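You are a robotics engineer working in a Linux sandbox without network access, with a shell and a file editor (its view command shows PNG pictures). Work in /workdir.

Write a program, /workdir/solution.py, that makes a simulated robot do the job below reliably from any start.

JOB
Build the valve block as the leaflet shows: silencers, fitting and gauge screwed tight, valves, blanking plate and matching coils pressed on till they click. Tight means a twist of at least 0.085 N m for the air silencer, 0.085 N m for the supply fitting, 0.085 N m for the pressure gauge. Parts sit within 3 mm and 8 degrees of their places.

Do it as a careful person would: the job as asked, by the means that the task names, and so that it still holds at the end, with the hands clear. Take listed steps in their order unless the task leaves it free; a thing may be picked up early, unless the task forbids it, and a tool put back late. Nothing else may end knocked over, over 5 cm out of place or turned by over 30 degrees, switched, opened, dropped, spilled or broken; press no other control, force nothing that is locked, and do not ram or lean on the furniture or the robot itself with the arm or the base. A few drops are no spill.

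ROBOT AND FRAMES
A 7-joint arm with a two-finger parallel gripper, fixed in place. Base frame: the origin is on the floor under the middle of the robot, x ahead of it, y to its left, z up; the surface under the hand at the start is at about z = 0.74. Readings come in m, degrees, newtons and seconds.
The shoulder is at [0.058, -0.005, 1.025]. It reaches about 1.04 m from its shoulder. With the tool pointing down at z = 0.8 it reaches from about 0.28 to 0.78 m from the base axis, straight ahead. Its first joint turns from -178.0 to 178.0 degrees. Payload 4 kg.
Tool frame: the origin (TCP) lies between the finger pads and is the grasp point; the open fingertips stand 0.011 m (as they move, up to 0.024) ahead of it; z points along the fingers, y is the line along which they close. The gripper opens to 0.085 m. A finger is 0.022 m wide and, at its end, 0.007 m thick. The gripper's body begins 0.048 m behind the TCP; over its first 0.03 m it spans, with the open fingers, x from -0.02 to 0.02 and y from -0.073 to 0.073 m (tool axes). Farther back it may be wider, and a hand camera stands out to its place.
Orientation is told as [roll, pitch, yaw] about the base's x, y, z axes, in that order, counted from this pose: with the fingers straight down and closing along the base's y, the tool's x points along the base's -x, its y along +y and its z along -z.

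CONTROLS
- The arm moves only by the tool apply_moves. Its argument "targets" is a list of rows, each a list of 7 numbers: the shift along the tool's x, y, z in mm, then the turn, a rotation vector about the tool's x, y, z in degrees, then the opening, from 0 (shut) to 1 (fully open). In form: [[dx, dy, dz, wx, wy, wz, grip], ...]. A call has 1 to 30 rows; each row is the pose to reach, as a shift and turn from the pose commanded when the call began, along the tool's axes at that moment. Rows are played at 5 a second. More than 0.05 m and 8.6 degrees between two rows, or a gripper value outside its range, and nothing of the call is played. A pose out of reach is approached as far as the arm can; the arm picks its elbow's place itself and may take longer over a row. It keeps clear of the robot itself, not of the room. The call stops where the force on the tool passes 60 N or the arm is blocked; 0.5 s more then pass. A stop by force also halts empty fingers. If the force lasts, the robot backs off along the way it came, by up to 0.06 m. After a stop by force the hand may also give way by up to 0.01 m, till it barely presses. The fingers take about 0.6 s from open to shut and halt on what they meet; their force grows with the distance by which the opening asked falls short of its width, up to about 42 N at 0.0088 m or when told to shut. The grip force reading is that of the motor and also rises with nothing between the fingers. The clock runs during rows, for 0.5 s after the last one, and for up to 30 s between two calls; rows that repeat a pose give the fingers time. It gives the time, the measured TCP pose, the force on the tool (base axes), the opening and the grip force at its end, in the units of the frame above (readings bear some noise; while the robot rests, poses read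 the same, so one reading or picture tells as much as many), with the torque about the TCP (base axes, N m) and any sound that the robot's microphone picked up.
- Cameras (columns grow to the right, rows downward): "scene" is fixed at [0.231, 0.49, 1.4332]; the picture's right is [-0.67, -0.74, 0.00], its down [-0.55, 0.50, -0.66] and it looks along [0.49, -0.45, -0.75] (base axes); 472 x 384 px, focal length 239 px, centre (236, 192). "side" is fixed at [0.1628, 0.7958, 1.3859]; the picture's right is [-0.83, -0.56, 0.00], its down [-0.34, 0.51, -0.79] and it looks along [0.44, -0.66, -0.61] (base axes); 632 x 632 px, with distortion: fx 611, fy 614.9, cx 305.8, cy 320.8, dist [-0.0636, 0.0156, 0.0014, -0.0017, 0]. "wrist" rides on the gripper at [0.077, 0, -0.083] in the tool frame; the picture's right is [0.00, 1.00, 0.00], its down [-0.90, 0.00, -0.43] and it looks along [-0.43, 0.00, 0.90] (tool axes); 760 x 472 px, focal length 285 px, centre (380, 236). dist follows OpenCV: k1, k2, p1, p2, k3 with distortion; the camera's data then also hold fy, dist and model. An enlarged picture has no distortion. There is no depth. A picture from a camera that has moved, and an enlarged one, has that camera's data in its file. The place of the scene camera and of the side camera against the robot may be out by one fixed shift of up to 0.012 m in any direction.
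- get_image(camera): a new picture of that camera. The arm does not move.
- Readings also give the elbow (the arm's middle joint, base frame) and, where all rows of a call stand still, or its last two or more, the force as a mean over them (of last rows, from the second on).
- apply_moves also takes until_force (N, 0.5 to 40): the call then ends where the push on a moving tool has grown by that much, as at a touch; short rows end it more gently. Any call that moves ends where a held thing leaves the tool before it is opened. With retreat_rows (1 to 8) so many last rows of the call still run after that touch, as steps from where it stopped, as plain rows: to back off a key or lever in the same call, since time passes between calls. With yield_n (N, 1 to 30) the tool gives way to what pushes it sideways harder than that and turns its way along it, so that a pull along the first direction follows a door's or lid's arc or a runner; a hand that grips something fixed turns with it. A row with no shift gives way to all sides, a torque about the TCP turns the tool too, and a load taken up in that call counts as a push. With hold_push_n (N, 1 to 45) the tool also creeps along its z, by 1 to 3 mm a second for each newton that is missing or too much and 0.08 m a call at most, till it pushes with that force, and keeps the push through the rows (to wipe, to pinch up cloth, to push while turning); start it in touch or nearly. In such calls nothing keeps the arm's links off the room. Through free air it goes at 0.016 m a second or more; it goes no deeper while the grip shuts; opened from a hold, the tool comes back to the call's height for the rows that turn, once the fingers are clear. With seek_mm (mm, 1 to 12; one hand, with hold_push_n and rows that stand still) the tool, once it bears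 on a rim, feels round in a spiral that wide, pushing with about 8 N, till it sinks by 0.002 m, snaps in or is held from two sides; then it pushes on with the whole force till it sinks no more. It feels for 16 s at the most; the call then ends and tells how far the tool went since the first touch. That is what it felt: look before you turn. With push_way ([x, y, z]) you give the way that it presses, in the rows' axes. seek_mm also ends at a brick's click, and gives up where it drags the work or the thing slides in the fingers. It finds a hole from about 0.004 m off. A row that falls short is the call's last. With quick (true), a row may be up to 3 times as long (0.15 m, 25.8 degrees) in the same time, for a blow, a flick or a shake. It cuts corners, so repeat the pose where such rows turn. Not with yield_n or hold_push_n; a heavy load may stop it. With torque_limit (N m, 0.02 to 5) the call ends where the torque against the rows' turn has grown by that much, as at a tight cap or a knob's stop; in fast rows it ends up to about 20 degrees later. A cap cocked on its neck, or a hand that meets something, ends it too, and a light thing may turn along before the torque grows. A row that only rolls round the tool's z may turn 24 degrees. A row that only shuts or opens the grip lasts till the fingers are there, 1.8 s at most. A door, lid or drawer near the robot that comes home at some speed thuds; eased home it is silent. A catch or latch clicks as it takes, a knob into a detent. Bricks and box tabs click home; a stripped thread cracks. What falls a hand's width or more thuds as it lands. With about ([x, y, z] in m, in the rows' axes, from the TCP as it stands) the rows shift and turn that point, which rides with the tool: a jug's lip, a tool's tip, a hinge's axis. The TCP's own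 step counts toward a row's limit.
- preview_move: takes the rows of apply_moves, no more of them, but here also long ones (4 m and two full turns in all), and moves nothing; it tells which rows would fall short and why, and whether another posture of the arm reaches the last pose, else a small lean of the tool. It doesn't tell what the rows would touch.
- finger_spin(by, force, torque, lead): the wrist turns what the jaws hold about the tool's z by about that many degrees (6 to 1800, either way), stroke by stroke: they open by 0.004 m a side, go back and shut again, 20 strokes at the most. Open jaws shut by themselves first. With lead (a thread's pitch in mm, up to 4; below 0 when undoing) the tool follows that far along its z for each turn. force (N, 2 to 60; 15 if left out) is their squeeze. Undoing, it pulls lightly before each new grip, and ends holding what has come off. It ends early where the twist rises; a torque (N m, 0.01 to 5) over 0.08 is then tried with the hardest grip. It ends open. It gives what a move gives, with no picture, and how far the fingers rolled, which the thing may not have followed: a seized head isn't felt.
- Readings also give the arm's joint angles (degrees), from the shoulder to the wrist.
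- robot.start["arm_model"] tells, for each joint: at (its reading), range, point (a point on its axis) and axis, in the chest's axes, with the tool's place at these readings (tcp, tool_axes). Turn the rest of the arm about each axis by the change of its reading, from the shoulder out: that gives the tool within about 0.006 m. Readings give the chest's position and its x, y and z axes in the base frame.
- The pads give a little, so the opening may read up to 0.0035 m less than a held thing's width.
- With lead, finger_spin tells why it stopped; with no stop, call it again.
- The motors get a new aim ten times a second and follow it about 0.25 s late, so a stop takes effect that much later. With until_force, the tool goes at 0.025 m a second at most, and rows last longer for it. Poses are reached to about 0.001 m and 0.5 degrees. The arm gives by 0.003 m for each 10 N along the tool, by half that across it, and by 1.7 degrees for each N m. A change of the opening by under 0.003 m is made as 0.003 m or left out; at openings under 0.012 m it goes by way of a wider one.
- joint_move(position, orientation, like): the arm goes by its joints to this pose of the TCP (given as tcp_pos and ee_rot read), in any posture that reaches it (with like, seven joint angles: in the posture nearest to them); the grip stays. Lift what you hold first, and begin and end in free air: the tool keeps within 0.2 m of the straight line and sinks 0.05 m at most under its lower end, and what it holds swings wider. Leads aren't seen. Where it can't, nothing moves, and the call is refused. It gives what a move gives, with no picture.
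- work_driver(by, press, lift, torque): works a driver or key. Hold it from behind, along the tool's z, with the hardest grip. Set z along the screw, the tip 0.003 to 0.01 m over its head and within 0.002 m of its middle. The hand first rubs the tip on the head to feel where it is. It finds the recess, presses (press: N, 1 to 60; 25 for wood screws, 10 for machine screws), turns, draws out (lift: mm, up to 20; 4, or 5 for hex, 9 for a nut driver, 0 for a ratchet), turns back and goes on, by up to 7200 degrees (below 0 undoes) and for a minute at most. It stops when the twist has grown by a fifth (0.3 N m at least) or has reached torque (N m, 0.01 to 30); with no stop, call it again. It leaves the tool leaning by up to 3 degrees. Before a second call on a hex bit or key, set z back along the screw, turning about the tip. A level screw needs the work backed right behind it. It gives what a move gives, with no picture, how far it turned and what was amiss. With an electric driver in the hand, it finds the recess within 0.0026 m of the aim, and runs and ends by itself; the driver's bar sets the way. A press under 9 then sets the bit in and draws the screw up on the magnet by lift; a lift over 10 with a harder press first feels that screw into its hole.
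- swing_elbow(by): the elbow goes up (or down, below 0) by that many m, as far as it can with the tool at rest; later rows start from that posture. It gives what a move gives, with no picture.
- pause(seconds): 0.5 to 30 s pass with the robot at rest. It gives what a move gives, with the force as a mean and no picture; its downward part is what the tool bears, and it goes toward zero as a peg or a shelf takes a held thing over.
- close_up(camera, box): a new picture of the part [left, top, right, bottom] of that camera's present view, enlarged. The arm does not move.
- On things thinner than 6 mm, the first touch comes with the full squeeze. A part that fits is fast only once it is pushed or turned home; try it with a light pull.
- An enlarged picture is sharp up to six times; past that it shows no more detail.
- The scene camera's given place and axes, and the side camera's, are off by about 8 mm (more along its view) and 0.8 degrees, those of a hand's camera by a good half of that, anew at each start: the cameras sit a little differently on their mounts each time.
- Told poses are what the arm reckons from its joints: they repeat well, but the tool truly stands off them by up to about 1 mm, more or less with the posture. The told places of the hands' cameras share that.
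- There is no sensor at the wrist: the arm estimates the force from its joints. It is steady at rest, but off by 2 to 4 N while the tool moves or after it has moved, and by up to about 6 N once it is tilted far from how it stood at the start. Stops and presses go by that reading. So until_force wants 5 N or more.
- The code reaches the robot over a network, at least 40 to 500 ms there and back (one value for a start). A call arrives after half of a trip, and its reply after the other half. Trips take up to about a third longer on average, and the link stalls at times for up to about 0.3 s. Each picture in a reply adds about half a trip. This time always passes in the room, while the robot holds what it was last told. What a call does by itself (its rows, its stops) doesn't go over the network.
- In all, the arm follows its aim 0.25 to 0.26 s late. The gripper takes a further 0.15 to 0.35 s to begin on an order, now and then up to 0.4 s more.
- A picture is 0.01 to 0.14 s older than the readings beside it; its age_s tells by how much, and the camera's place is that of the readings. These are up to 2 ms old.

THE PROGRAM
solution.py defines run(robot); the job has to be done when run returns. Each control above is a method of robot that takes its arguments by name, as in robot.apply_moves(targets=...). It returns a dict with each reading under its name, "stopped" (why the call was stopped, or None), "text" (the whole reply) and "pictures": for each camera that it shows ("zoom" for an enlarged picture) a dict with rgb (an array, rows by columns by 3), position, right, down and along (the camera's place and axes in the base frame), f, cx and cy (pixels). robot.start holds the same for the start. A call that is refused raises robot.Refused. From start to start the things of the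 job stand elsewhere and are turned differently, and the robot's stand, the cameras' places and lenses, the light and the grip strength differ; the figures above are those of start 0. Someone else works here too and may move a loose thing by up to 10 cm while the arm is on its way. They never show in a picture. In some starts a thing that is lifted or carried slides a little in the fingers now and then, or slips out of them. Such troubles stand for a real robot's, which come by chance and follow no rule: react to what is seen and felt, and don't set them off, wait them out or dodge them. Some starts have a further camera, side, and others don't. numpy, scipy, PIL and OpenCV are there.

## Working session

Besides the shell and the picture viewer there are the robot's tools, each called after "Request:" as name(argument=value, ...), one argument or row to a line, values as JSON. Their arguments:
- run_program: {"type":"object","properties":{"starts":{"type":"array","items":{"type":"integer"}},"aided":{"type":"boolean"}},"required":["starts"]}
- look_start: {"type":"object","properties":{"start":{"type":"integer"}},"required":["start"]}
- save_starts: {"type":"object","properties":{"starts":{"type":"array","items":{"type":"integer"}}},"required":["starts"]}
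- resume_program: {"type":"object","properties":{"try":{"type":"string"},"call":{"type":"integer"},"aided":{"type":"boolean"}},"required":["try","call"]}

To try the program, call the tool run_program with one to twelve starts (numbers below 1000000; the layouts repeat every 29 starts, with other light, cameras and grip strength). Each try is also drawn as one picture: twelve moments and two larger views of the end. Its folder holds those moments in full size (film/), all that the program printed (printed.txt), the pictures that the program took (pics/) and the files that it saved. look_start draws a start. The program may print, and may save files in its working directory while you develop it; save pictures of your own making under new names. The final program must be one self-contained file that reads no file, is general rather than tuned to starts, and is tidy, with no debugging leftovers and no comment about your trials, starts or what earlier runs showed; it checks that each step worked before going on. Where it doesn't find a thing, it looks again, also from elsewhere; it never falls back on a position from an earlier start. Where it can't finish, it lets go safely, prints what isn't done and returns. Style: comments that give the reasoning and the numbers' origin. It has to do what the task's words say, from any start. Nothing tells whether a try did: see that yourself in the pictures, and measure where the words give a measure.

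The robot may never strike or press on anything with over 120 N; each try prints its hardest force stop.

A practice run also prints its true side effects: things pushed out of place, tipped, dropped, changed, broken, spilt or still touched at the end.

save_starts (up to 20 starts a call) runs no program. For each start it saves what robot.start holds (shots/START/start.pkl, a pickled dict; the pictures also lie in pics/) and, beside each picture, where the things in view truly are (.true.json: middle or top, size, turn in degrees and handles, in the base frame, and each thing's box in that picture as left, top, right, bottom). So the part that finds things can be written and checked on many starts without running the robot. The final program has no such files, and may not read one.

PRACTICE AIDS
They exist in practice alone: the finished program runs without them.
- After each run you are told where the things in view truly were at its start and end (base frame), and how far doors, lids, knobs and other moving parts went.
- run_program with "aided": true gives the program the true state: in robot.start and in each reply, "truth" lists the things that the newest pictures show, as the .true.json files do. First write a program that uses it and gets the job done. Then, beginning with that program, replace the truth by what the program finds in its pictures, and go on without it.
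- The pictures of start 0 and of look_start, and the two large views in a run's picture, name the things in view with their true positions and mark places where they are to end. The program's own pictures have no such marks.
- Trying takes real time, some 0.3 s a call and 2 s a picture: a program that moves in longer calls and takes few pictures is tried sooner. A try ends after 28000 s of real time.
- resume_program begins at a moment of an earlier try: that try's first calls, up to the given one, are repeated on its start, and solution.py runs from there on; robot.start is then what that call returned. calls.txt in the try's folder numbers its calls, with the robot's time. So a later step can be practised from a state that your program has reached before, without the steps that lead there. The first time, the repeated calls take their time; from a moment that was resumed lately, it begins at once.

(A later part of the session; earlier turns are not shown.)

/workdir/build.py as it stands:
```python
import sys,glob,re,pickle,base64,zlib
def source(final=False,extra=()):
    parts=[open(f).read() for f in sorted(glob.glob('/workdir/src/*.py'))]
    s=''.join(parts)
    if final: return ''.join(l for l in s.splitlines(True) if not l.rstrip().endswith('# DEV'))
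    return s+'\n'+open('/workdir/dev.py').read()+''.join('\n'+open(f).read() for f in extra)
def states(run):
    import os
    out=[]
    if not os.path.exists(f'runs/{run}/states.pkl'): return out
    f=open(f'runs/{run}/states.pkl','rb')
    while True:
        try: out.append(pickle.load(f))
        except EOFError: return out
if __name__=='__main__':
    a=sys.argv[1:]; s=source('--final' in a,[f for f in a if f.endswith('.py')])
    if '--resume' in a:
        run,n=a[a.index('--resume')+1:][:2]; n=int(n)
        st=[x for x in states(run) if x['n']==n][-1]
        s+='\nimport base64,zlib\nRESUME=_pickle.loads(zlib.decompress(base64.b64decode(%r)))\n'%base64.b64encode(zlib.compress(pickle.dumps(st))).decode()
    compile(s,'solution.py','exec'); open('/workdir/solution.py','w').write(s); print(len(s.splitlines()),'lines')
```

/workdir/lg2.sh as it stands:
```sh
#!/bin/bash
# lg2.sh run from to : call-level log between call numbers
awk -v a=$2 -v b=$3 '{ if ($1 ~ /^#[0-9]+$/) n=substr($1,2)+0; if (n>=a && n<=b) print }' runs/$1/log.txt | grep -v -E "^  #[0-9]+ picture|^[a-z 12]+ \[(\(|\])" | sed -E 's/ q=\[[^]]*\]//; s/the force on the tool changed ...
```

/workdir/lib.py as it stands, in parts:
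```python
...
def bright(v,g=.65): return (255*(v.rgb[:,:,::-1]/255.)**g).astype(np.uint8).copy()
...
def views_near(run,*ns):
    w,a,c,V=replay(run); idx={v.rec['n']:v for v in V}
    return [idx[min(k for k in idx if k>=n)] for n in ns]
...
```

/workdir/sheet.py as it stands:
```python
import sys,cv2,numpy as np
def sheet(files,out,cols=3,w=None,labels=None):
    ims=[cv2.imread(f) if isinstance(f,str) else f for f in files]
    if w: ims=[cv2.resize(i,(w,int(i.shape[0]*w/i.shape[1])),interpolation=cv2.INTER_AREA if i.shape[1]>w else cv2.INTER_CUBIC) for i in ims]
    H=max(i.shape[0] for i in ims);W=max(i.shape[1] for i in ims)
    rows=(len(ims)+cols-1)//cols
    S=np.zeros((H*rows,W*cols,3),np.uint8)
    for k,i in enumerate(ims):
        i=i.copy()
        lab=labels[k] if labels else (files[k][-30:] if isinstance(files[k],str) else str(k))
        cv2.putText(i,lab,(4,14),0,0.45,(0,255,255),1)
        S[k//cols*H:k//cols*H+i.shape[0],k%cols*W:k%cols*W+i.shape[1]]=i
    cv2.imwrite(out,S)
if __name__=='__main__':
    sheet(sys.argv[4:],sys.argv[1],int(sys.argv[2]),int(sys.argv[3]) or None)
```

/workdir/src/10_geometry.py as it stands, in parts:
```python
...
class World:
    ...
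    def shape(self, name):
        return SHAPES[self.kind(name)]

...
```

```bash
cd /workdir && cat src/90_job.py; ls runs/017_start27; cat runs/017_start27/calls.txt | sed -n 448,462p
```

```text
# ---------------------------------------------------------------- the job

def seat(x, y, top):
    """A part's pose on what takes it, from the place (mm) of the hole or stem and the height it rests at."""
    return pose(None, np.array([x, y, top]) * MM)


# The leaflet's steps in their order: part -> (what takes it, its pose on that).  The ports with the
# coloured rings face the front; the valves stand with their stems to the rear.
STATIONS = {"blue": -13, "red": 27, "yellow": 67}
STEPS = {name: ("manifold", seat(x, y, 32 - 8)) for name, x, y in
         [("silencer 1", -110, 26), ("silencer 2", -110, -26), ("fitting", -60, -26), ("gauge", -60, 24),
          *((colour + " valve", x, 0) for colour, x in STATIONS.items()), ("plate", 107, 0)]}
STEPS.update({colour + " coil": (colour + " valve", seat(0, 22, 38)) for colour in STATIONS})


class Job:
    TRIES = 14      # for each part; up to three are regular moves

    def __init__(self, robot):
        self.world = World()
        self.arm = Arm(robot, self.world)
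        self.camera = Camera(self.arm)
        self.scene = Scene(self.camera)
        self.planner = Planner(self.arm)
        self.hands = Hands(self.scene, self.planner)

    def goal(self, name):
        block, on_block = STEPS[name]
        return self.world.poses[block] @ on_block

    def has_entered(self, name):
        """Whether the part already stands in its hole or on its stem."""
        T, goal = self.world.poses[name], self.goal(name)
        off = (T - goal)[:3, 3]
        askew = gap(T, goal)[1] if family(name) == "valve" else angle_between(T[:3, 2], Z)
        return np.hypot(*off[:2]) < 3 * MM and off[2] < travel_in(name, STEPS[name][0]) - MM and askew < 8 * DEG

    def fasten(self, name, move):
        """Carry the held part to its place and screw or press it home."""
        hands = self.hands
        if family(name) in THREADED:        # it drops about 4 mm into the hole before the thread bears
            hands.screw(name, hands.enter(move, lambda T: hands.height(T) < 6.2 * MM))
        else:
            hands.let_go(name, hands.enter(move, hands.press))
            if not self.arm.clicked:
                raise Trouble(f"the {name} did not click")

    def finish(self, name):
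        """Screw or press home a part that already stands in its place."""
        if family(name) not in THREADED:
            return self.hands.press_on_top(name)
        picks, T = self.planner.picks(name, [0]), self.world.poses[name]
        if not picks:
            raise Trouble(f"there is no room to take the {name}")
        self.hands.grip(name, picks[0][1][0], picks[0][2])
        self.hands.screw(name, T)

    def inspect(self, name):
        """Look at a fastened part from where the hand is and from higher up, and if in doubt from two more sides."""
        world, shape = self.world, self.world.shape(name)
        world.poses[name] = self.goal(name)
        world.fitted.append(name)
        try:
            views = [self.camera.take_of(carry(self.goal(name), shape.corners), 0.03)] + self.scene.locate_block("manifold")
            if not self.scene.sits_right(name, *STEPS[name], views):
                views = self.scene.views_of(world.middle(name), shape.radius + 0.05, ignore=[name])
                if not self.scene.sits_right(name, *STEPS[name], views):
                    raise Trouble(f"the {name} does not sit right")
        except Trouble:
            world.fitted.remove(name)
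            raise

    def advance(self, name):
        """Look for the part and make one move toward fitting it."""
        block = STEPS[name][0]
        self.scene.locate(name)
        log("== at", name, self.world.middle(name), round(angle_between(self.world.poses[name][:3, 2], Z) / DEG))  # DEV
        if self.has_entered(name):
            self.finish(name)
        else:
            move = self.planner.next_move(name, self.goal(name), block)
            if move.name != name:       # a neighbour is in the way
                self.scene.locate(move.name)
                move = self.planner.to_bench(move.name, avoid=self.world.middle(name)) or move
            log("== move", move.name, "->", move.block, "cost", round(move.cost, 1), "lean", round(angle_between(move.grasp.tool[:3, 2], -Z) / DEG), "w", round(move.grasp.width / MM), move.destination[:3, 3])  # DEV
            self.hands.pick(move)
            if move.block != block:
                self.hands.put(move)
                if move.block:      # the light holders are easily dragged a few mm
                    self.scene.locate_block(move.block)
                return
            self.fasten(name, move)
        self.inspect(name)

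    def fit_part(self, name):
        troubles, self.planner.tried, self.arm.refused = 0, [], []
        for _ in range(self.TRIES):
            try:
                if troubles:        # something round it may not be as it is thought to be
                    self.hands.recover()
                    self.scene.locate_block("manifold")
                    with contextlib.suppress(Trouble):
                        self.scene.locate_block(holder_for(name))
                checkpoint(self, name)  # DEV
                if troubles >= 3:
                    troubles = 1
                    self.scene.search(self.scene.scan())
                self.advance(name)
                troubles = 0
                if name in self.world.fitted:
                    return
            except FAULTS as trouble:
                log_trouble(trouble)  # DEV
                reason, troubles = trouble, troubles + 1
        raise Trouble(f"the {name} could not be fitted" + (f" ({reason})" if troubles else ""))

    def doubtful(self):
        """The parts that do not sit right, seen from three sides and, if need be, from close by.

        The valves are mostly hidden by now; a coil that sits right vouches for the valve under it.
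        """
        scene, world = self.scene, self.world
        views = scene.views_of(world.middle("manifold"), 0.12, 3, ["manifold", *world.fitted], 0.4)
        return [name for name in STEPS if family(name) != "valve" and not scene.sits_right(name, *STEPS[name], views)
                and not scene.sits_right(name, *STEPS[name], scene.views_of(world.middle(name), 0.07, ignore=[name]))]

    def build(self):
        """Fit the parts in their order, check the whole, and go over what the check finds."""
        for _ in range(2):
            for name in STEPS:
                if name not in self.world.fitted:
                    self.fit_part(name)
            checkpoint(self, "final")  # DEV
            doubtful = self.doubtful()
            log("== final", doubtful)  # DEV
            self.world.fitted = [name for name in self.world.fitted if name not in doubtful]
            if not doubtful:
                return


def run(robot):
    robot = _Resumed(robot) if RESUME else robot  # DEV
    job = Job(robot)
    job.scene.survey = (lambda: restore(job)) if RESUME else job.scene.survey  # DEV
    try:
        try:
            job.scene.survey()
        except FAULTS:
            log_trouble(None)  # DEV
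            job.scene.survey()
        job.build()
    except FAULTS as trouble:
        log_trouble(trouble)  # DEV
        print(f"Giving up: {trouble}.")
        with contextlib.suppress(*FAULTS):
            job.hands.recover()
    missing = [name for name in STEPS if name not in job.world.fitted]
    print("Not done: " + ", ".join(missing) if missing else "The valve block is built.")
calls.txt
film
film.png
log.txt
pics
printed.txt
solution.py
states.pkl
views.pkl
448 1107.0 s joint_move
449 1108.8 s joint_move
450 1108.8 s close_up
451 1109.8 s apply_moves
452 1111.3 s apply_moves
453 1113.0 s apply_moves
454 1114.7 s apply_moves
455 1115.8 s joint_move
456 1116.8 s apply_moves
457 1118.2 s joint_move
458 1119.7 s joint_move
459 1119.7 s close_up
460 1122.0 s joint_move
461 1123.7 s joint_move
462 1123.8 s close_up
```

```bash
cd /workdir && ls runs/017_start27/pics | sed -n 1,5p; ls runs/017_start27/pics | grep -E "^(4[4-9][0-9]|5[0-1][0-9])" | grep png | head -40; ./lg2.sh 017_start27 470 520 160 | cut -c1-150 | head -70
```

```text
000_scene.json
000_scene.png
000_side.json
000_side.png
000_wrist.json
442_zoom.png
454_zoom.png
456_zoom.png
459_zoom.png
461_zoom.png
465_zoom.png
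475_zoom.png
482_zoom.png
484_zoom.png
487_zoom.png
491_zoom.png
500_zoom.png
503_zoom.png
505_zoom.png
507_zoom.png
510_zoom.png
512_zoom.png
514_zoom.png
516_zoom.png
518_zoom.png
 #470 t=1134.2 jm p=[0.6101, -0.0276, 1.0837] r=[30.3, 7.0, -176.1] F=[-0.4, -1.1, -2.4] w=8.7 err[ 0.3 -0.4 0.7] 
 #472 t=1142.0 jm p=[0.4736, -0.0083, 0.9883] r=[-0.2, 8.0, 150.0] F=[0.9, 1.0, -1.0] w=8.7 err[-0.2 -0.8 0.2] 
 #474 t=1144.8 jm p=[0.5516, 0.0521, 0.9777] r=[22.6, -11.7, 175.2] F=[0.1, -0.4, -1.4] w=8.7 err[-0.3 0.8 -0.3] 
 #476 t=1147.9 jm p=[0.4841, -0.0624, 0.9978] r=[0.0, 8.0, 150.0] F=[0.7, 0.9, -1.3] w=8.7 err[-0.4 -0.3 0. ] 
 #478 t=1150.6 jm p=[0.5627, -0.0027, 0.9876] r=[22.8, -11.6, 175.0] F=[1.4, 0.8, -0.7] w=8.7 err[ 0.1 0.6 -0.1] 
 #480 t=1153.8 jm p=[0.4835, -0.0994, 0.9894] r=[0.1, 8.1, 150.1] F=[-0.2, -0.2, -1.9] w=8.7 err[0.1 0.3 0.2] 
 #482 t=1156.4 jm p=[0.4813, -0.0398, 0.9718] r=[26.9, -5.7, -153.0] F=[-0.4, 1.2, -1.2] w=8.7 err[-0.2 0.7 -0.6] 
 #484 t=1159.2 jm p=[0.4893, -0.2089, 1.0461] r=[9.7, 4.8, 176.9] F=[-1.3, -0.5, -1.9] w=8.7 err[-0.4 -0.7 0.3] 
 #485 t=1161.2 jm p=[0.4981, -0.3758, 1.119] r=[-7.2, 21.4, 152.1] F=[-1.7, -1.6, -2.0] w=8.7 err[ 0.2 -0. -0.7] 
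 #489 t=1163.4 jm p=[0.5171, -0.2356, 1.1262] r=[-6.4, 19.1, 177.7] F=[0.9, 2.2, -1.7] w=8.7 err[0.1 0.3 0.1] 
 #494 t=1165.7 jm p=[0.5204, -0.1251, 1.1279] r=[-0.5, 18.4, -168.0] F=[-0.1, 0.0, 0.1] w=8.7 err[0.4 0.6 0.4] 
 #495 t=1167.1 jm p=[0.5228, -0.0153, 1.1298] r=[5.0, 18.2, -153.5] F=[0.1, -1.5, -1.5] w=8.7 err[-0.3 0.4 0.5] 
 #500 t=1169.8 jm p=[0.523, 0.1088, 1.1295] r=[6.5, 14.9, -152.8] F=[-0.5, 0.1, -1.7] w=8.7 err[-0.3 0.1 -0.3] 
 #501 t=1171.6 jm p=[0.5237, 0.2334, 1.1294] r=[10.3, 15.5, -152.0] F=[0.3, 0.0, -2.3] w=8.7 err[ 0. 0.3 -0.7] 
 #506 t=1174.0 jm p=[0.4984, 0.4001, 1.1198] r=[6.9, 21.2, -152.6] F=[-1.1, 1.1, -0.4] w=8.7 err[-0.7 0.3 0.2] 
 #510 t=1206.0 jm p=[0.4633, 0.2629, 1.0694] r=[1.6, 15.0, 179.1] F=[-0.5, 0.4, -0.9] w=8.7 err[-0.5 -0.6 -0.4] 
 #511 t=1207.5 jm p=[0.4288, 0.1264, 1.0203] r=[-0.2, 8.0, 149.8] F=[-0.4, 0.4, -1.8] w=8.7 err[-0.1 -0.7 0.5] 
 #513 t=1209.6 jm p=[0.4201, 0.2123, 0.9887] r=[30.3, 6.9, -175.9] F=[-1.1, 0.3, -2.9] w=8.7 err[-0.1 0.9 0.2] 
 #515 t=1212.5 jm p=[0.4503, 0.0635, 0.986] r=[-0.2, 8.0, 120.0] F=[-1.6, 0.5, -2.1] w=8.7 err[-0.3 -0.1 0.3] 
 #517 t=1214.7 jm p=[0.4777, 0.0817, 0.981] r=[14.5, 3.0, 149.8] F=[0.1, 2.3, 0.0] w=8.7 err[0.1 0.7 0.4] 
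 #518 t=1216.8 jm p=[0.5047, 0.0988, 0.9754] r=[22.6, -11.7, 175.0] F=[-1.5, -1.1, -0.3] w=8.7 err[-0.2 0.2 -0.3] 
 #520 t=1219.9 jm p=[0.4353, -0.0, 0.9904] r=[0.1, 8.1, 149.9] F=[0.2, 0.8, -1.9] w=8.7 err[-0.5 0.3 -0.1] 
```

```bash
cd /workdir && cat src/70_plan.py; cat lib.py
```

```text
# ---------------------------------------------------------------- planning grasps and places

# Round parts: width, and how far up the part the pads' middle bears, from above and from the side (mm).
ROUND_GRIPS = {"silencer": (16, 32, 16, 32), "fitting": (18, 23, 20, 19), "gauge": (40, 46, 40, 42), "coil": (25, 17, 25, 17)}
SECOND_GRIPS = {"silencer": (18, 14), "fitting": (20, 14), "gauge": (15, 14), "coil": (25, 9)}      # width and height lower down
STEEP = -0.49       # the fingers are never held flatter than 30 degrees: the hand would meet the bench


def travel_in(name, block):
    """How far a part is put into what takes it; `block` None is the bench.

    The fitting has to be held low, by its hexagon, so it drops the last 3.5 mm into its holder.
    """
    if (name, block) == ("fitting", "fitting holder"):
        return 4.5 * MM
    return 0 if block is None else 27 * MM if family(name) == "coil" else SHANK


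def holder_for(name):
    return "fitting holder" if family(name) in THREADED else "valve holder"


class Grasp:
    """The tool's pose in a part's frame, with the part's width there."""

    def __init__(self, tool, width, cost=0.0):
        self.tool, self.width, self.cost = tool, width, cost
        self.skew = np.eye(4)       # how the closing fingers turn the part
        self.openings = [min(OPEN, width + 12 * MM), width + 7 * MM]        # the second is for tight places

    @classmethod
    def by_tips(cls, tips, approach, closing, width, cost):
        """From the place of the fingertips' middle and the width, both in mm."""
        axes = np.c_[np.cross(closing, approach), closing, approach]
        return cls(pose(axes, tips * MM - approach * fingertip(width * MM)), width * MM, cost)

    def skewed(self, up, degrees):
        """This grasp, made with the fingers askew to the part; pads 22 mm wide need 0.55 mm more for each degree."""
        grasp, R = Grasp(self.tool, self.width, self.cost + 0.04 * abs(degrees)), turn(up, degrees * DEG)
        pivot = carry(self.tool, (fingertip(self.width) - 5 * MM) * Z)
        grasp.skew = pose(R, pivot - R @ pivot)
        grasp.openings = [opening + 0.55 * MM * abs(degrees) for opening in self.openings]
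        return grasp


def grasps(name, T, leans, awkward):
    """The ways to take a part that lies at T: for each direction a list of grasps, deepest first.

    A lean is the angle between the fingers and the part's axis; 0 takes it from its top.  The awkward
    ways, for a part in a corner or far off, have one finger lower than the other or turn the part.
    """
    R, kind = T[:3, :3], family(name)
    skews = (0, -15, 15, -30, 30) if awkward else (0,)
    if kind in ROUND_GRIPS:
        top_width, from_above, side_width, from_side = ROUND_GRIPS[kind]
        if abs(R[2, 2]) > 0.95:
            ways = [(turn(Z, a * DEG) @ Y, top_width, 0, from_side, 0, 0) for a in range(0, 180, 30 if kind != "fitting" else 60)]
        else:
            rolls = (0, -12, 12, -24, 24, -36, 36, -50, 50) if awkward else (0, -20, 20) if kind == "gauge" else (0,)
            stations = [(side_width, from_side)] + ([SECOND_GRIPS[kind]] if awkward else [])
            ways = [(turn(Z, a * DEG) @ unit(np.cross(Z, R[2])), width, 0, z, skew, 0.03 * abs(a))
                    for a in rolls for skew in (skews if abs(a) < 15 else (0,)) for width, z in stations]
    else:
        from_above = z = 27 if kind == "valve" else 22
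        ways = [(X, 20, y, z, skew, 0.015 * abs(y)) for y in (0, -7, 7) for skew in skews] + [(Y, 76, 0, z, 0, 0.3)]
    lowest = travel_in(name, "fitting holder") / MM + 3     # where the 22 mm wide tips still clear the holder
    for (closing, width, y, from_side, skew, cost), lean, sign, flip in itertools.product(ways, leans, (1, -1), (1, -1)):
        approach, axial = turn(closing, sign * lean * DEG) @ -Z, lean in (0, 180)
        if approach @ R[2] < STEEP and not (axial and sign < 0) and (lean == 0 or y == 0):
            tips = (from_side if lean else from_above) - 10 * math.cos(lean * DEG)
            if lean <= 60 and kind != "coil":
                tips = max(tips, lowest + 11 * math.sin(lean * DEG))
            deeper = approach if axial else unit(approach * [1, 1, 0])
            # The tips' lowest corner has to pass a round part's middle by 4 mm, or the fingers ride up over it.
            least = 4 - 11 * abs(math.cos(lean * DEG)) if kind in ROUND_GRIPS else -3
            reaches = (0, -2, -4) if axial else [depth for depth in (6, 4, 2, 1, 0, -1, -2, -3) if depth >= least]
            depths = [Grasp.by_tips(y * Y + tips * Z + depth * deeper, approach, flip * closing, width, cost + 0.025 * k)
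                      for k, depth in enumerate(reaches)]
            yield [grasp.skewed(R[2], skew) for grasp in depths] if skew else depths
    if 90 in leans and (abs(R[2, 2]) < 0.3 if kind in ROUND_GRIPS else abs(R[2, 0]) > 0.8):
        yield from endwise_grasps(name, R, skews)


def endwise_grasps(name, R, skews):
    """Ways to take a lying part by its top and bottom: a valve or plate between its pegs or beyond them."""
    kind = family(name)
    low, high = {"valve": (8, 38), "plate": (8, 24)}.get(kind) or (0, SHAPES[World.kind(name)].corners[:, 2].max() / MM)
    down = -unit(R[2] * ([1, 1, 0] if kind in ROUND_GRIPS else X))
    offsets = (0,) if len(skews) == 1 else (0, -6, 6) if kind in ROUND_GRIPS else (0, -39, 39, -35, 35, -31, 31)
    for slant, offset, skew, flip in itertools.product((0, -20, 20, -35, 35, -50, 50, -60, 60), offsets, skews[:3], (1, -1)):
        approach, middle = turn(Z, slant * DEG) @ down, Z * (low + high) / 2 + offset * np.cross(Z, down)
        cost = 0.8 + 0.04 * abs(offset)
        yield [Grasp.by_tips(middle + approach * depth, approach, flip * Z, high - low, cost + 0.1 * (6 - depth)).skewed(R[2], skew)
               for depth in (6, 4, 2, 0, -2) if depth + 11 * abs(math.sin(slant * DEG)) >= 0]


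def resting_ways(name, R):
    """(cost, rotation) for the steady ways to rest on the bench that a part at R can be tilted to."""
    kind = family(name)
    if kind in ("valve", "plate"):
        return [(0, turn(Y, a * DEG)) for a in (90, -90)] + ([(0, np.eye(3))] if kind == "plate" and R[2, 2] > 0.5 else [])
    rolls = np.arange(0, 360, 30) * DEG if abs(R[2, 2]) > 0.95 else [math.pi / 2 - math.atan2(R[2, 1], R[2, 0])]
    lying = [attitudes(World.kind(name))[kind == "coil"] @ turn(Z, roll) for roll in rolls[::3]]
    if kind == "coil":      # on its side it may roll away
        return [(0, np.eye(3))] + [(3, way) for way in lying if R[2, 2] < 0.5]
    return [(0, way) for way in lying]


class Move:
    """One pick and place, with the postures for both."""

    def __init__(self, cost, name, grasp, pick, place, destination, block):
        self.cost, self.name, self.grasp, self.pick, self.place = cost, name, grasp, pick, place
        self.destination, self.block = destination, block       # `block` is what takes the part; None is the bench


class Planner:
    BACK = 45 * MM      # the straight way in and out along the fingers
    HOVER = 12 * MM     # a held part stops this far above what is to take it
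    ROOM = 2 * MM       # the least gap round the hand: the arm's 1 mm and as much for the pictures

    def __init__(self, arm):
        self.arm, self.world = arm, arm.world
        self.tried = []     # tool poses used for the present part; a retry is to differ from them

    def room(self, name, tool, grasp):
        """The least gap round the fingers, shut, open and on their way in, and the opening for that.

        The bench only has to be cleared: the soft arm would take no harm from a touch there.
        """
        world, options = self.world, [(0, grasp.openings[0])]
        if world.hand_room(tool, grasp.width, list(world.poses)) > 0.8 * MM:
            shut = world.hand_room(tool, grasp.width, [name], 0.008, floor=False)
            for opening in grasp.openings:
                room = shut if world.hand_room(tool, opening, list(world.poses)) > MM else 0
                for back in (0, 0.012, 0.028, self.BACK):
                    if room > self.ROOM:
                        room = min(room, world.hand_room(shifted(tool, -back * tool[:3, 2]), opening, [name], 0.008, floor=False))
                options.append((min(room, (opening - grasp.width) / 2 + 2 * MM), opening))
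                if room > 5 * MM:
                    break
        return max(options)

    def stand(self, name, T, depths, near=None):
        """(cost, grasps, posture) for holding the part at T by the deepest grasp that has room, or None."""
        if not self.arm.kin.postures(T @ depths[0].tool, self.arm.q):
            return None
        for k, grasp in enumerate(depths):
            tool = T @ grasp.tool
            room, opening = self.room(name, tool, grasp)
            if room > self.ROOM:
                found = self.arm.posture(tool, [shifted(tool, 0.01 * Z)], near)
                way_in = found and self.arm.kin.reach(shifted(tool, -self.BACK * tool[:3, 2]), found[1])
                if not way_in or self.world.hand_room(way_in[0], opening, [name]) < self.ROOM:
                    return None
                repeats = sum(d < 0.012 and a < 12 * DEG for d, a in (gap(tool, other) for other in self.tried))
                spots = carry(T, self.world.shape(name).middle) + 0.02 * Z + 0.01 * np.array([X, -X, Y, -Y])
                unseen = self.world.hidden(carry(tool, MOUNT[:3, 3]) + 0.02 * Z, spots, [name]).mean()
                cost = 0.5 * found[0] + 100 * (0.008 - room) + 2 * (1 + tool[2, 2]) ** 2 + repeats + 1.5 * unseen
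                return cost, depths[k:], found[1]
        return None

    def picks(self, name, leans, awkward=False):
        """(cost, grasps, posture) for each way to take the part from where it is, best first."""
        T, shape, found = self.world.poses[name], self.world.shape(name), []
        for depths in grasps(name, T, leans, awkward):
            first, hand = depths[0], Hand.at(depths[0].openings[0])
            if (shape.distance(carry(first.skew @ first.tool, hand.points)) - hand.radii).min() > self.ROOM:
                found.append(self.stand(name, T @ first.skew, depths))
        return sorted(filter(None, found), key=lambda f: f[0] + f[1][0].cost)

    def push(self, name):
        """(cost, grasps, posture) for pressing on a part's top with the fingertips, or None; a coil's stem passes between them."""
        top, width = {"valve": (38, 0), "plate": (24, 0), "coil": (26, 12)}[family(name)]
        ways = [[Grasp.by_tips(top * Z, -Z, turn(Z, a * DEG) @ X, width, 0)] for a in range(0, 360, 30)]
        return min(filter(None, (self.stand(name, self.world.poses[name], way) for way in ways)), key=lambda f: f[0], default=None)

    def vacant(self, name, T, ignore):
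        """Whether the part has room at T and on its way down there."""
        skin = carry(T, self.world.shape(name).skin)
        return self.world.room(np.vstack([skin, skin + 0.02 * Z]), 0, [name, *ignore], floor=False) > self.ROOM

    def best(self, name, picks, destinations, block, check=None):
        """The cheapest move to one of the (cost, pose) destinations from which `check` gives a way on, or None."""
        pairs, best, checked = [], None, {}
        for (pick_cost, depths, pick), (place_cost, T) in itertools.product(picks[:40], destinations):
            tool = T @ depths[0].tool
            rough = self.arm.kin.postures(tool, pick) if tool[2, 2] < STEEP else []
            if rough:
                cost = pick_cost + place_cost
                pairs.append((cost + depths[0].cost + 0.5 * rough[0][0] + 2 * (1 + tool[2, 2]) ** 2, cost, depths, pick, T))
        for least, cost, depths, pick, T in sorted(pairs, key=lambda p: p[0])[:300]:
            if best and least > best.cost - 0.1:
                break
            stand = self.stand(name, T, depths, pick) if checked.get(id(T), True) else None
            if stand and (best is None or cost + stand[0] + stand[1][0].cost < best.cost):
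                checked[id(T)] = checked.get(id(T)) or not check or bool(self.supposing(name, T, check))
                if checked[id(T)]:
                    best = Move(cost + stand[0] + stand[1][0].cost, name, stand[1][0], pick, stand[2], T, block)
        return best

    def supposing(self, name, T, step):
        """What `step` gives if the part lay at T, or, with None, were not there."""
        before = dict(self.world.poses)
        self.world.poses = {other: U for other, U in {**before, name: T}.items() if U is not None}
        try:
            return step()
        finally:
            self.world.poses = before

    @staticmethod
    def turned(name, T):
        """A place with all the turns about its axis that make no difference to the part."""
        step = {"valve": 360, "plate": 180}.get(family(name), 30)
        return [T @ flat_pose(0, 0, 0, a * DEG) for a in range(0, 360, step)]

    def to_goal(self, name, goal, block):
        """Straight from where the part is to its place, held from above."""
        picks = self.picks(name, [0]) if self.vacant(name, goal, [block]) else []
        return self.best(name, picks, [(0, T) for T in self.turned(name, goal)], block)

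    def to_holder(self, name, then, picks=None):
        """Stand the part in its holder, so that the step `then` becomes possible."""
        if family(name) == "coil":
            return None
        block = holder_for(name)
        holes = SHAPES[block].holes[:, :3]
        picks, destinations = picks or self.picks(name, (0, 15, 30, 38, 45, 52, 60)), []
        for seat in (holes if family(name) in THREADED else (holes[::2] + holes[1::2]) / 2) if picks else ():
            for yaw in (0, math.pi) if family(name) == "valve" else (0,):
                T = self.world.poses[block] @ flat_pose(*(seat - SHANK * Z), yaw)
                released = shifted(T, (SHANK - travel_in(name, block)) * Z)
                onward = self.vacant(name, T, [block]) and self.supposing(name, T, then)
                if onward:
                    destinations += [(onward.cost, U) for U in self.turned(name, released)]
        return self.best(name, picks, destinations, block)

    def free_spots(self, name, count, avoid):
        """Roomy places on the bench, well in from its edge, at an easy reach and away from the point `avoid`."""
        world, spots = self.world, []
        for point in carry(world.bench, [(x, y, 0.012) for x in np.arange(-0.48, 0.49, 0.02) for y in np.arange(-0.2, 0.1, 0.02)]):
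            out = np.linalg.norm((point - self.arm.kin.shoulder)[:2])
            room = world.room(point[None], 0, [name], 0.09, floor=False)
            edge = 0.25 + carry(inverse(world.bench), point)[1]
            if room > 0.6 * world.shape(name).radius + 0.012 and (avoid is None or np.linalg.norm(point - avoid) > 0.13):
                spots.append((12 * (0.09 - room) + 6 * max(0, out - 0.58) + 6 * max(0, 0.09 - edge)
                              + 0.6 * np.linalg.norm(point - world.middle(name)), point))
        kept = []
        for cost, point in sorted(spots, key=lambda s: s[0]):
            if len(kept) < count and all(np.linalg.norm(point - other) > 0.07 for _, other in kept):
                kept.append((cost, point))
        return kept

    def to_bench(self, name, then=None, picks=None, avoid=None):
        """Lay the part down elsewhere, turned so that the step `then` becomes possible."""
        shape, R = self.world.shape(name), self.world.poses[name][:3, :3]
        leans = (0, 30, 45, 60, 75, 90, 105, 120, 135, 150, 180)
        picks, destinations = picks or self.picks(name, leans) or self.picks(name, leans, awkward=True), []
        spots = self.free_spots(name, 3, avoid) if picks else []
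        for (way_cost, way), (cost, point), yaw in itertools.product(resting_ways(name, R), spots, np.arange(0, 360, 30) * DEG):
            height, turned = BENCH_Z - ((shape.corners - shape.middle) @ way[2]).min(), turn(Z, yaw) @ way
            T = pose(turned, np.r_[point[:2], height] - turned @ shape.middle)
            if self.vacant(name, T, []):
                onward = self.supposing(name, T, lambda: self.picks(name, (0, 45)))
                destinations.append((way_cost + cost + (onward[0][0] if onward else 2), T))
        return self.best(name, picks, destinations, None, then)

    def next_move(self, name, goal, block):
        """The next move that brings a part nearer to its place.

        A part that lies on its side is taken with slanting fingers, stood in its holder and taken again
        from above.  Where there is no room for that, it is first laid down in the open; where it cannot
        be taken at all, a neighbour is moved away.
        """
        def direct():
            return self.to_goal(name, goal, block)

        def upright():
            return direct() or self.to_holder(name, direct)

        move = upright() or self.to_bench(name, upright)
        if move:
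            return move
        world, ends = self.world, np.array([self.world.middle(name), goal[:3, 3]])
        loose = [other for other in PARTS if other in world.poses and other not in [name, *world.fitted]]
        for distance, other in sorted((np.linalg.norm(ends - world.middle(other), axis=1).min(), other) for other in loose):
            if distance < 0.15 and self.supposing(other, None, lambda: upright() or self.to_bench(name, upright)):
                move = self.to_bench(other, avoid=ends[0])
                if move:
                    return move
        move = self.to_bench(name)
        if not move:
            raise Trouble(f"there is no room to take the {name}")
        return move

    def set_down(self, in_holder):
        """A move that frees the hand of what it holds, with the hold as it is, or None."""
        arm, name = self.arm, self.arm.held
        picks = [(0, [Grasp(inverse(arm.hold), arm.held_width)], arm.q)]
        anywhere = Move(0, name, None, None, None, None, None)
        return self.supposing(name, arm.T @ arm.hold, lambda: in_holder and self.to_holder(name, lambda: anywhere, picks)
                              or self.to_bench(name, None, picks))
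import sys,pickle,time
sys.path.insert(0,'/workdir')
from build import source
open('/tmp/_sol.py','w').write(source())
exec(compile(source(),'/tmp/_sol.py','exec'))
from sheet import sheet
np.set_printoptions(suppress=True,precision=4,linewidth=170)
def log(*a): print(*a)
class FakeRobot:
    class Refused(Exception): pass
    def __init__(s,n): s.start=pickle.load(open(f'/workdir/shots/{n}/start.pkl','rb'))
def load_views(run,cam):
    out=[]; import glob
    f=open(glob.glob(f'/workdir/runs/{run}/views.pkl')[0],'rb')
    while True:
        try: r=pickle.load(f)
        except EOFError: return out
        v=View(cam,dict(r['pic'],rgb=cv2.imdecode(r['png'],1)),r['width']); v.rec=r; out.append(v)
def bright(v,g=.65): return (255*(v.rgb[:,:,::-1]/255.)**g).astype(np.uint8).copy()
def setup(n,run='008'):
    r=FakeRobot(n%29 if n>39 else n); w=World(); a=Arm(r,w); c=Camera(a)
    V=load_views(f'{run}_start{n}',c)
    return w,a,c,V
def yaw_of(T): return math.degrees(math.atan2(T[1,0],T[0,0]))
def draw(v,gs,im=None,g=.75):
    im=bright(v,g) if im is None else im
    for q in gs:
        P=visible_edges(q.shape,q.placed(v),v.eye)[0]
        for u in v.project(P):
            if v.shows(u): cv2.circle(im,tuple((u*16).astype(int).tolist()),10,(255,0,255),-1,cv2.LINE_AA,4)
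    return im
def truth(n):
    import tab
    out=[]
    for t in tab.things(n%29 if n>39 else n):
        if 'module' in t['name'] or 'label' in t['name']: continue
        out.append(t)
    return out
def fixs(c): return np.r_[c.fix[:3,3]/MM,rotvec(c.fix[:3,:3])/DEG].round(2)
TN={'silencer':'air silencer','fitting':'supply fitting','gauge':'pressure gauge','plate':'blanking plate','manifold':'valve manifold'}
def tname(name):
    k=World.kind(name); return TN.get(k,k.replace(' coil',' solenoid coil'))
def err(g,tr):
    m=carry(g.T,g.shape.middle); c=[t for t in tr if t['name']==tname(g.name)]
    if not c: return 'no truth',m.round(3)
    t=min(c,key=lambda t:np.linalg.norm(m-t['centre']))
    return ((m-t['centre'])/MM).round(1).tolist(),round(math.degrees(math.acos(g.T[2,2]))),t['tilt']
def paintmap(v):
    p=v.paints(); col={'blue':(255,80,0),'red':(0,0,255),'gold':(0,220,255),'black':(60,0,60),'bench':(90,110,120),'chrome':(255,255,255)}
    return np.clip(sum(p[k][...,None]/255*np.array(c) for k,c in col.items()),0,255).astype(np.uint8)
def replay(run):
    """views with the world as it was when each was taken"""
    n=int(run.split('start')[1].split('_')[0]); r=FakeRobot(n%29); w=World(); a=Arm(r,w); c=Camera(a); V=load_views(run,c)
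    for v in V: v.held,v.hold=v.rec['held'],v.rec['hold']
    return w,a,c,V
def at(v):
    c=v.camera; c.fix=v.rec['fix']; c.world.poses=dict(v.rec['poses']); c.world.bench=v.rec['bench']; c.bench_colour=v.rec['colour']; return v
def overlay(v,g=.6,extra=(),hand=False,keep=False):
    if not keep: at(v)
    im=bright(v,g); G=[Guess(k,T,LOOSE) for k,T in v.camera.world.poses.items()]+([Guess(v.held,v.hold,LOOSE,True)] if v.held else [])
    for q in G+list(extra):
        P=visible_edges(q.shape,q.placed(v),v.eye)[0]; P=P[~v.hidden(P,[q.name])]
        for u in v.project(P): cv2.circle(im,tuple((u*16).astype(int).tolist()),9,(0,255,0) if q in extra else (255,0,255),-1,cv2.LINE_AA,4)
    if hand:
        for s in Hand.at(v.width).pads[::2]:
            for u in v.project(carry(v.tool,s.edges(1*MM)[:,:3])):
                if v.shows(u): cv2.circle(im,tuple((u*16).astype(int).tolist()),9,(255,255,0),-1,cv2.LINE_AA,4)
    return im
import build as _b
def job_at(run,n):
    """a Job restored at a checkpoint, without a robot"""
    st=[x for x in _b.states(run) if x['n']==n][-1]
    s=int(run.split('start')[1].split('_')[0]); r=FakeRobot(s%29); r.start={**r.start,**{k:v for k,v in st['start'].items() if k!='pictures'}}
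    j=Job(r); restore(j,st); j.arm.q=st['q']; j.arm.width=st['opening']; return j
def views_near(run,*ns):
    w,a,c,V=replay(run); idx={v.rec['n']:v for v in V}
    return [idx[min(k for k in idx if k>=n)] for n in ns]
def top(w,centre=None,half=0.35,px=700,hands=(),marks=()):
    """plan view of the world"""
    c=np.array(centre if centre is not None else w.bench[:2,3])[:2]; im=np.full((px,px,3),255,np.uint8)
    def uv(P): P=np.asarray(P)[...,:2]-c; return np.stack([px/2-P[...,1]/half*px/2,px/2-P[...,0]/half*px/2],-1)
    col={'blue':(255,80,0),'red':(0,0,255),'gold':(0,190,235),'black':(40,40,40),'beige':(200,220,235),'chrome':(170,170,170),'plain':(220,220,220),'grey':(150,150,150),'white':(240,240,240)}
    def poly(P,k): 
        h=cv2.convexHull((uv(P)*16).astype(np.int32)); cv2.fillConvexPoly(im,h,k,cv2.LINE_AA,4); cv2.polylines(im,[h],True,(0,0,0),1,cv2.LINE_AA,4)
    poly(carry(w.bench,SHAPES['bench'].corners),col['beige'])
    S=[(carry(T,s.corners),s.paint) for n,T in w.poses.items() for s in w.shape(n).solids]
    for P,p in sorted(S,key=lambda e:e[0][:,2].max()): poly(P,col[p])
    for r in (.5,.6,.7,.8,.9,1.0): cv2.circle(im,tuple(uv(np.array([.058,0])).astype(int).tolist()),int(r/half*px/2),(0,160,0),1)
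    for T,wd in hands:
        h=Hand.at(wd)
        for s in h.pads+h.links: cv2.polylines(im,[cv2.convexHull((uv(carry(T,s.corners))*16).astype(np.int32))],True,(255,0,255),1,cv2.LINE_AA,4)
    for m in marks: cv2.circle(im,tuple(uv(m).astype(int).tolist()),3,(0,200,0),-1)
    return im
```

```bash
cd /workdir && cat > t26.py <<'E'
from lib import *
run='017_start27'
vs=views_near(run,446,450,459,462)
ims=[bright(v) for v in vs]
ims=[cv2.resize(i,(640,int(i.shape[0]*640/i.shape[1]))) for i in ims]
h=max(i.shape[0] for i in ims)
ims=[np.pad(i,((0,h-i.shape[0]),(0,0),(0,0))) for i in ims]
cv2.imwrite('v/a.png',np.vstack([np.hstack(ims[:2]),np.hstack(ims[2:])]))
E
python3 t26.py; grep -n "w=" runs/017_start27/log.txt | awk '{print}' | sed -n '/#520 /,$p' | grep -v "w=8.7" | head -12 | cut -c1-200
```

```text
1168:  #878 t=1817.2 joint_move   p=[0.5148, -0.3098, 1.1247] r=[-7.1, 20.9, 163.8] F=[1.9, 6.1, -0.4] w=0.0 gf=26.5 err[ -2.2 -73.9  -1.4] q=[-43, 21, 0, 70, -17, 74, 31] heard: thud | stopped: the h
1169:  #879 t=1819.0 joint_move   p=[0.5183, -0.1627, 1.1266] r=[-0.9, 19.6, -174.8] F=[-0.1, 0.2, -1.5] w=0.0 gf=27.1 err[-0.6  0.4 -0.4] q=[-26, 11, 1, 82, -12, 70, 34] heard: thud, thud
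1170:  #880 t=1821.5 joint_move   p=[0.5231, -0.0161, 1.1291] r=[4.9, 18.0, -153.6] F=[-0.1, 2.5, -0.6] w=0.0 gf=26.5 err[ 0.  -0.4 -0.2] q=[-7, 7, -1, 86, -5, 69, 32] 
1175:  #885 t=1824.1 joint_move   p=[0.5233, 0.1086, 1.1292] r=[6.8, 14.9, -152.7] F=[1.3, 0.3, -1.8] w=0.0 gf=26.4 err[-0.   0.2 -0.3] q=[13, 10, -2, 82, 4, 72, 10] 
1176:  #886 t=1825.8 joint_move   p=[0.524, 0.2325, 1.1296] r=[10.6, 15.4, -152.2] F=[1.0, -0.9, -2.2] w=0.0 gf=26.9 err[ 0.3 -0.6 -0.5] q=[33, 18, -2, 73, 13, 76, -9] 
1181:  #891 t=1828.0 joint_move   p=[0.4999, 0.3996, 1.1199] r=[7.0, 21.6, -152.6] F=[1.1, -0.4, -1.4] w=0.0 gf=26.3 err[ 0.8 -0.2  0.3] q=[49, 26, -1, 63, 16, 74, -26] 
1191:  #895 t=1857.3 joint_move   p=[0.4875, 0.222, 1.101] r=[5.0, 18.1, -174.4] F=[-0.6, 1.2, 1.3] w=0.0 gf=26.8 err[-0.1 -0.6 -0.2] q=[35, 13, -1, 84, 15, 70, -35] 
1192:  #896 t=1859.8 joint_move   p=[0.4745, 0.0455, 1.0823] r=[3.4, 14.6, 163.8] F=[-1.7, -0.9, -0.4] w=0.0 gf=26.8 err[-0.2 -0.3 -0.3] q=[14, 6, 1, 95, 11, 68, -33] 
1193:  #897 t=1861.7 joint_move   p=[0.4623, -0.1309, 1.0638] r=[1.6, 11.6, 142.1] F=[-0.3, 0.2, -2.1] w=0.0 gf=26.3 err[ 0.4  0.1 -0.2] q=[-13, 9, 0, 95, 7, 67, -26] 
1194:  #898 t=1863.6 joint_move   p=[0.4488, -0.3077, 1.0452] r=[0.1, 8.0, 120.3] F=[1.7, 0.9, -0.9] w=0.0 gf=26.5 err[-0.2  0.2 -0.2] q=[-36, 21, 0, 82, 3, 70, -24] 
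1196:  #900 t=1866.0 joint_move   p=[0.5108, -0.2456, 1.0217] r=[29.2, 0.4, 150.3] F=[-0.5, 0.4, -1.7] w=0.0 gf=27.1 err[0.4 0.2 0.3] q=[-13, 34, 0, 72, 28, 85, -23] 
1199:  #902 t=1868.4 joint_move   p=[0.445, -0.2942, 0.9888] r=[0.1, 7.8, 120.0] F=[1.3, 2.0, -1.9] w=0.0 gf=26.4 err[-0.5  0.9 -0.4] q=[-35, 22, 0, 91, 4, 60, -26] 
```

View /workdir/v/a.png

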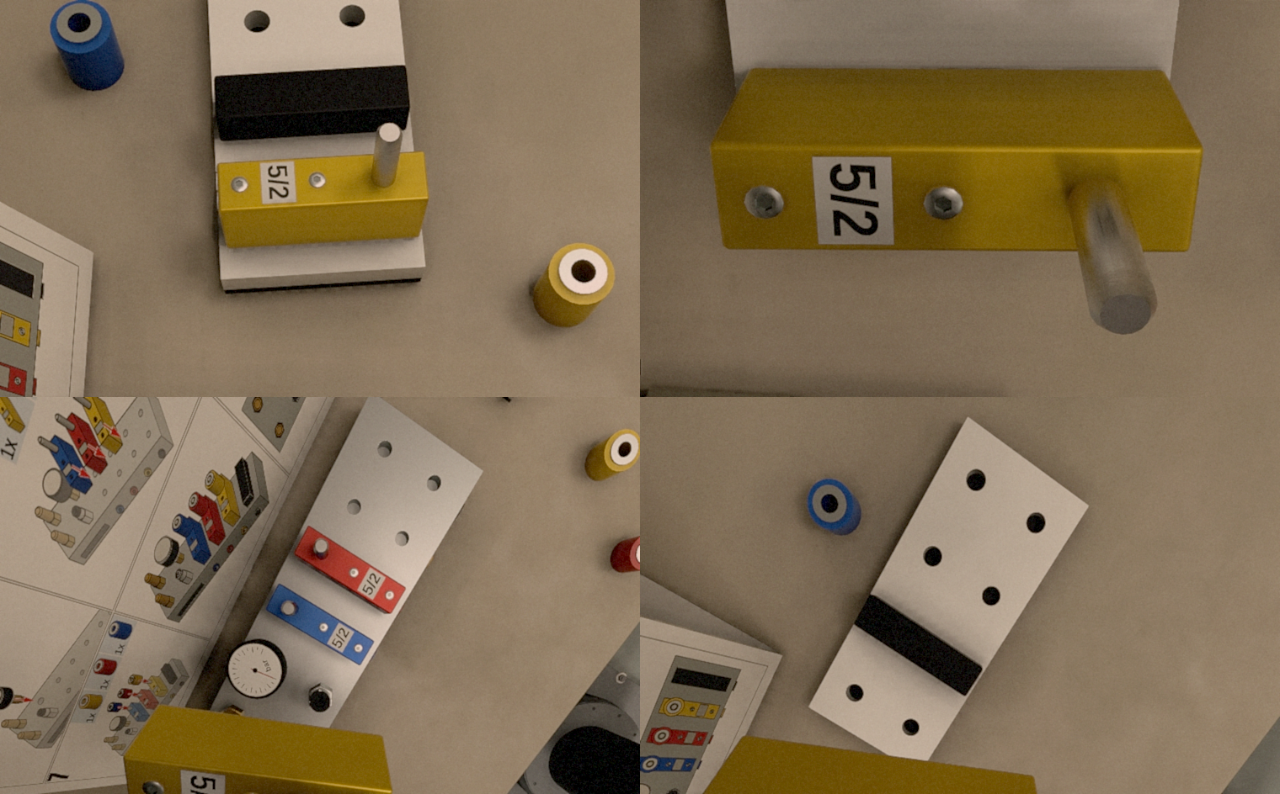

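```bash
cd /workdir && cat ed.py && cat t11.py && cat mc.py && grep -n "checkpoint\|TROUBLE\|== move\|== at" runs/017_start24/log.txt | cut -c1-170 | head -60
```

```text
def sub(f,a,b,cnt=1):
    f=_f(f); s=open(f).read(); assert a in s,(f,a); open(f,'w').write(s.replace(a,b) if cnt==0 else s.replace(a,b,cnt))
def between(f,a,b,new):
    f=_f(f); s=open(f).read(); i=s.index(a); j=s.index(b,i) if b else len(s); open(f,'w').write(s[:i]+new+s[j:])
def _f(f):
    import glob
    return glob.glob(f'/workdir/src/{f}_*.py')[0] if isinstance(f,int) else f
from lib import *
import collections
def why(j,name,leans,awk):
    P,w,arm=j.planner,j.world,j.arm; T0=w.poses[name]; shape=w.shape(name); C=collections.Counter()
    for depths in grasps(name,T0,leans,awk):
        first,hand=depths[0],Hand.at(depths[0].openings[0]); T=T0@first.skew
        key=(round(first.width/MM),round(angle_between(first.tool[:3,2],-Z)/DEG),round(angle_between(first.skew[:3,0],X)/DEG+angle_between(first.skew[:3,1],Y)/DEG))
        if (shape.distance(carry(first.skew@first.tool,hand.points))-hand.radii).min()<=P.ROOM: C[key,'self']+=1; continue
        if not arm.kin.postures(T@first.tool,arm.q): C[key,'reach']+=1; continue
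        r='room'
        for g in depths:
            tool=T@g.tool; room,op=P.room(name,tool,g)
            if room>P.ROOM:
                f=arm.posture(tool,[shifted(tool,.01*Z)])
                wi=f and arm.kin.reach(shifted(tool,-P.BACK*tool[:3,2]),f[1])
                r='posture' if not f else 'wayin' if not wi else 'wayroom' if w.hand_room(wi[0],op,[name])<P.ROOM else 'OK'; break
        C[key,r]+=1
    D=collections.defaultdict(list)
    for (k,r),n in sorted(C.items()): D[k].append(f'{r}{n}')
    for k,v in D.items(): print('  ',k,v)
if __name__=='__main__':
  for run,n,name in(('015_start2',582,'blue valve'),('015_start7',288,'blue valve')):
    j=job_at(run,n); print(run,j.world.middle(name)); why(j,name,(0,30,45,60,75,90,105,120,135,150,180),True)
    print(len(j.planner.picks(name,(0,30,45,60,75,90,105,120,135,150,180))))
from lib import *
import lib,glob,build; lib.log=lambda *a:0
RUNS=['013_start%d'%n for n in(0,5,10,14,26)]+['015_start%d'%n for n in(1,2,3,4,6,7,8,9,11,12)]
def cases():
    out=[]
    for r in RUNS:
        seen=set()
        for s in build.states(r):
            if s['label'] not in seen and s['label'] in STEPS and s['label'] in s['poses']: seen.add(s['label']); out.append((r,s['n'],s['label']))
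    return out
C=cases()
def make(seed):
    g=np.random.default_rng(seed); mode='moved' if seed%2 else 'dropped'
    while True:
        run,n,name=C[g.integers(len(C))]; j=job_at(run,n); w=j.world; shape=w.shape(name); T0=w.poses[name]; m=w.middle(name)
        for _ in range(30):
            if mode=='moved':
                R=turn(Z,g.normal()*.5)@T0[:3,:3]; p=m+turn(Z,g.uniform(0,7))@X*g.uniform(.06,.1); need=.004
            else:
                A=attitudes(World.kind(name)); R=turn(Z,g.uniform(0,7))@A[g.integers(2) if family(name) in('valve','plate','coil') else 0]
                ends=[m,w.middle(holder_for(name)),j.goal(name)[:3,3]]; k=g.integers(2); s=g.uniform()
                p=ends[k]*s+ends[k+1]*(1-s)+g.normal(size=3)*.025; need=0
            p[2]=BENCH_Z+w.ground(p[None])[0]-((shape.corners-shape.middle)@R[2]).min()
            if mode=='moved' and w.ground(p[None])[0]: continue
            T=pose(R,p-R@shape.middle)
            if w.on_bench(p[None],.02)[0] and w.room(carry(T,shape.skin)+Z*.0005,0,[name],floor=False)>need and np.hypot(*p[:2])<.96:
                w.poses[name]=T; return j,name,mode,run
def solve(j,name):
    w=j.world; block=STEPS[name][0]; out=[]
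    for k in range(6):
        try: m=j.planner.next_move(name,j.goal(name),block)
        except Trouble as e: return False,out+['NONE']
        out.append(f'{m.name if m.name!=name else ""}>{m.block and m.block[:3]}:{m.cost:.1f}'); w.poses[m.name]=m.destination
        if m.block==block: return True,out
        if m.block and m.name=='fitting': w.poses[m.name]=shifted(m.destination,-3.5*MM*Z)
    return False,out
if __name__=='__main__':
    seeds=range(*map(int,sys.argv[1].split(':'))) if ':' in sys.argv[1] else map(int,sys.argv[1:])
    for seed in seeds:
        j,name,mode,run=make(seed); m=j.world.middle(name); tilt=round(angle_between(j.world.poses[name][:3,2],Z)/DEG); t=time.time(); ok,out=solve(j,name)
        print('OK  ' if ok else 'FAIL',seed,mode,run,name,m.round(3),tilt,out,round(time.time()-t,1),flush=True)
69:== checkpoint 54 silencer 1
75:== at silencer 1 [0.769  0.3591 0.7483] 94
76:== move silencer 1 -> None cost 3.6 lean 90 w 42 [0.5623 0.3616 0.7499]
96:== checkpoint 74 silencer 1
102:== at silencer 1 [0.5723 0.3442 0.7482] 94
103:== move silencer 1 -> fitting holder cost 1.7 lean 52 w 16 [0.6637 0.3405 0.7469]
131:== checkpoint 100 silencer 1
137:== at silencer 1 [0.6641 0.341  0.7679] 0
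138:== move silencer 1 -> manifold cost 0.6 lean 0 w 16 [0.7676 0.1647 0.7632]
170:== checkpoint 127 silencer 2
176:== at silencer 2 [0.6384 0.0036 0.7483] 94
177:== move silencer 2 -> fitting holder cost 1.5 lean 52 w 16 [0.6635 0.2801 0.747 ]
206:== checkpoint 154 silencer 2
212:== at silencer 2 [0.6623 0.2806 0.7679] 0
213:== move silencer 2 -> manifold cost 0.2 lean 0 w 16 [0.7153 0.1606 0.7632]
243:== checkpoint 179 fitting
250:== at fitting [0.6099 0.2601 0.7489] 90
251:== move fitting -> fitting holder cost 2.4 lean 45 w 20 [0.6634 0.2803 0.7504]
278:== checkpoint 205 fitting
284:== at fitting [0.6619 0.2817 0.7649] 0
285:== move fitting -> manifold cost 0.8 lean 0 w 18 [0.7191 0.1107 0.7639]
315:== checkpoint 230 gauge
322:== at gauge [0.6531 0.3954 0.7598] 90
323:== move gauge -> None cost 2.1 lean 90 w 52 [0.6194 0.046  0.7599]
328:TROUBLE the gauge is not as it was
338:== checkpoint 245 gauge
355:== at gauge [0.7264 0.3852 0.7551] 66
356:== move gauge -> None cost 2.6 lean 105 w 40 [0.5597 0.2861 0.76  ]
377:== checkpoint 275 gauge
383:== at gauge [0.5679 0.2601 0.7597] 90
384:== move gauge -> fitting holder cost 1.1 lean 45 w 40 [0.6635 0.3404 0.747 ]
410:== checkpoint 299 gauge
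416:== at gauge [0.6631 0.3412 0.7729] 0
417:== move gauge -> manifold cost 0.3 lean 0 w 40 [0.7692 0.1147 0.7639]
449:== checkpoint 326 blue valve
456:== at blue valve [ 0.899  -0.2204  0.7495] 90
457:TROUBLE there is no room to take the blue valve
466:== checkpoint 337 blue valve
472:== at blue valve [ 0.8989 -0.2203  0.7495] 90
473:TROUBLE there is no room to take the blue valve
482:== checkpoint 347 blue valve
488:== at blue valve [ 0.8989 -0.2204  0.7494] 90
489:TROUBLE there is no room to take the blue valve
498:== checkpoint 357 blue valve
542:== at blue valve [ 0.8988 -0.2202  0.7495] 90
543:TROUBLE there is no room to take the blue valve
552:== checkpoint 398 blue valve
558:== at blue valve [ 0.8991 -0.2201  0.7497] 90
559:TROUBLE there is no room to take the blue valve
568:== checkpoint 408 blue valve
612:== at blue valve [ 0.8991 -0.2203  0.7495] 90
613:TROUBLE there is no room to take the blue valve
622:== checkpoint 449 blue valve
628:== at blue valve [ 0.8989 -0.2201  0.7495] 90
629:TROUBLE there is no room to take the blue valve
638:== checkpoint 459 blue valve
682:== at blue valve [ 0.899  -0.2203  0.7495] 90
683:TROUBLE there is no room to take the blue valve
692:== checkpoint 500 blue valve
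698:== at blue valve [ 0.899  -0.2203  0.7494] 90
```

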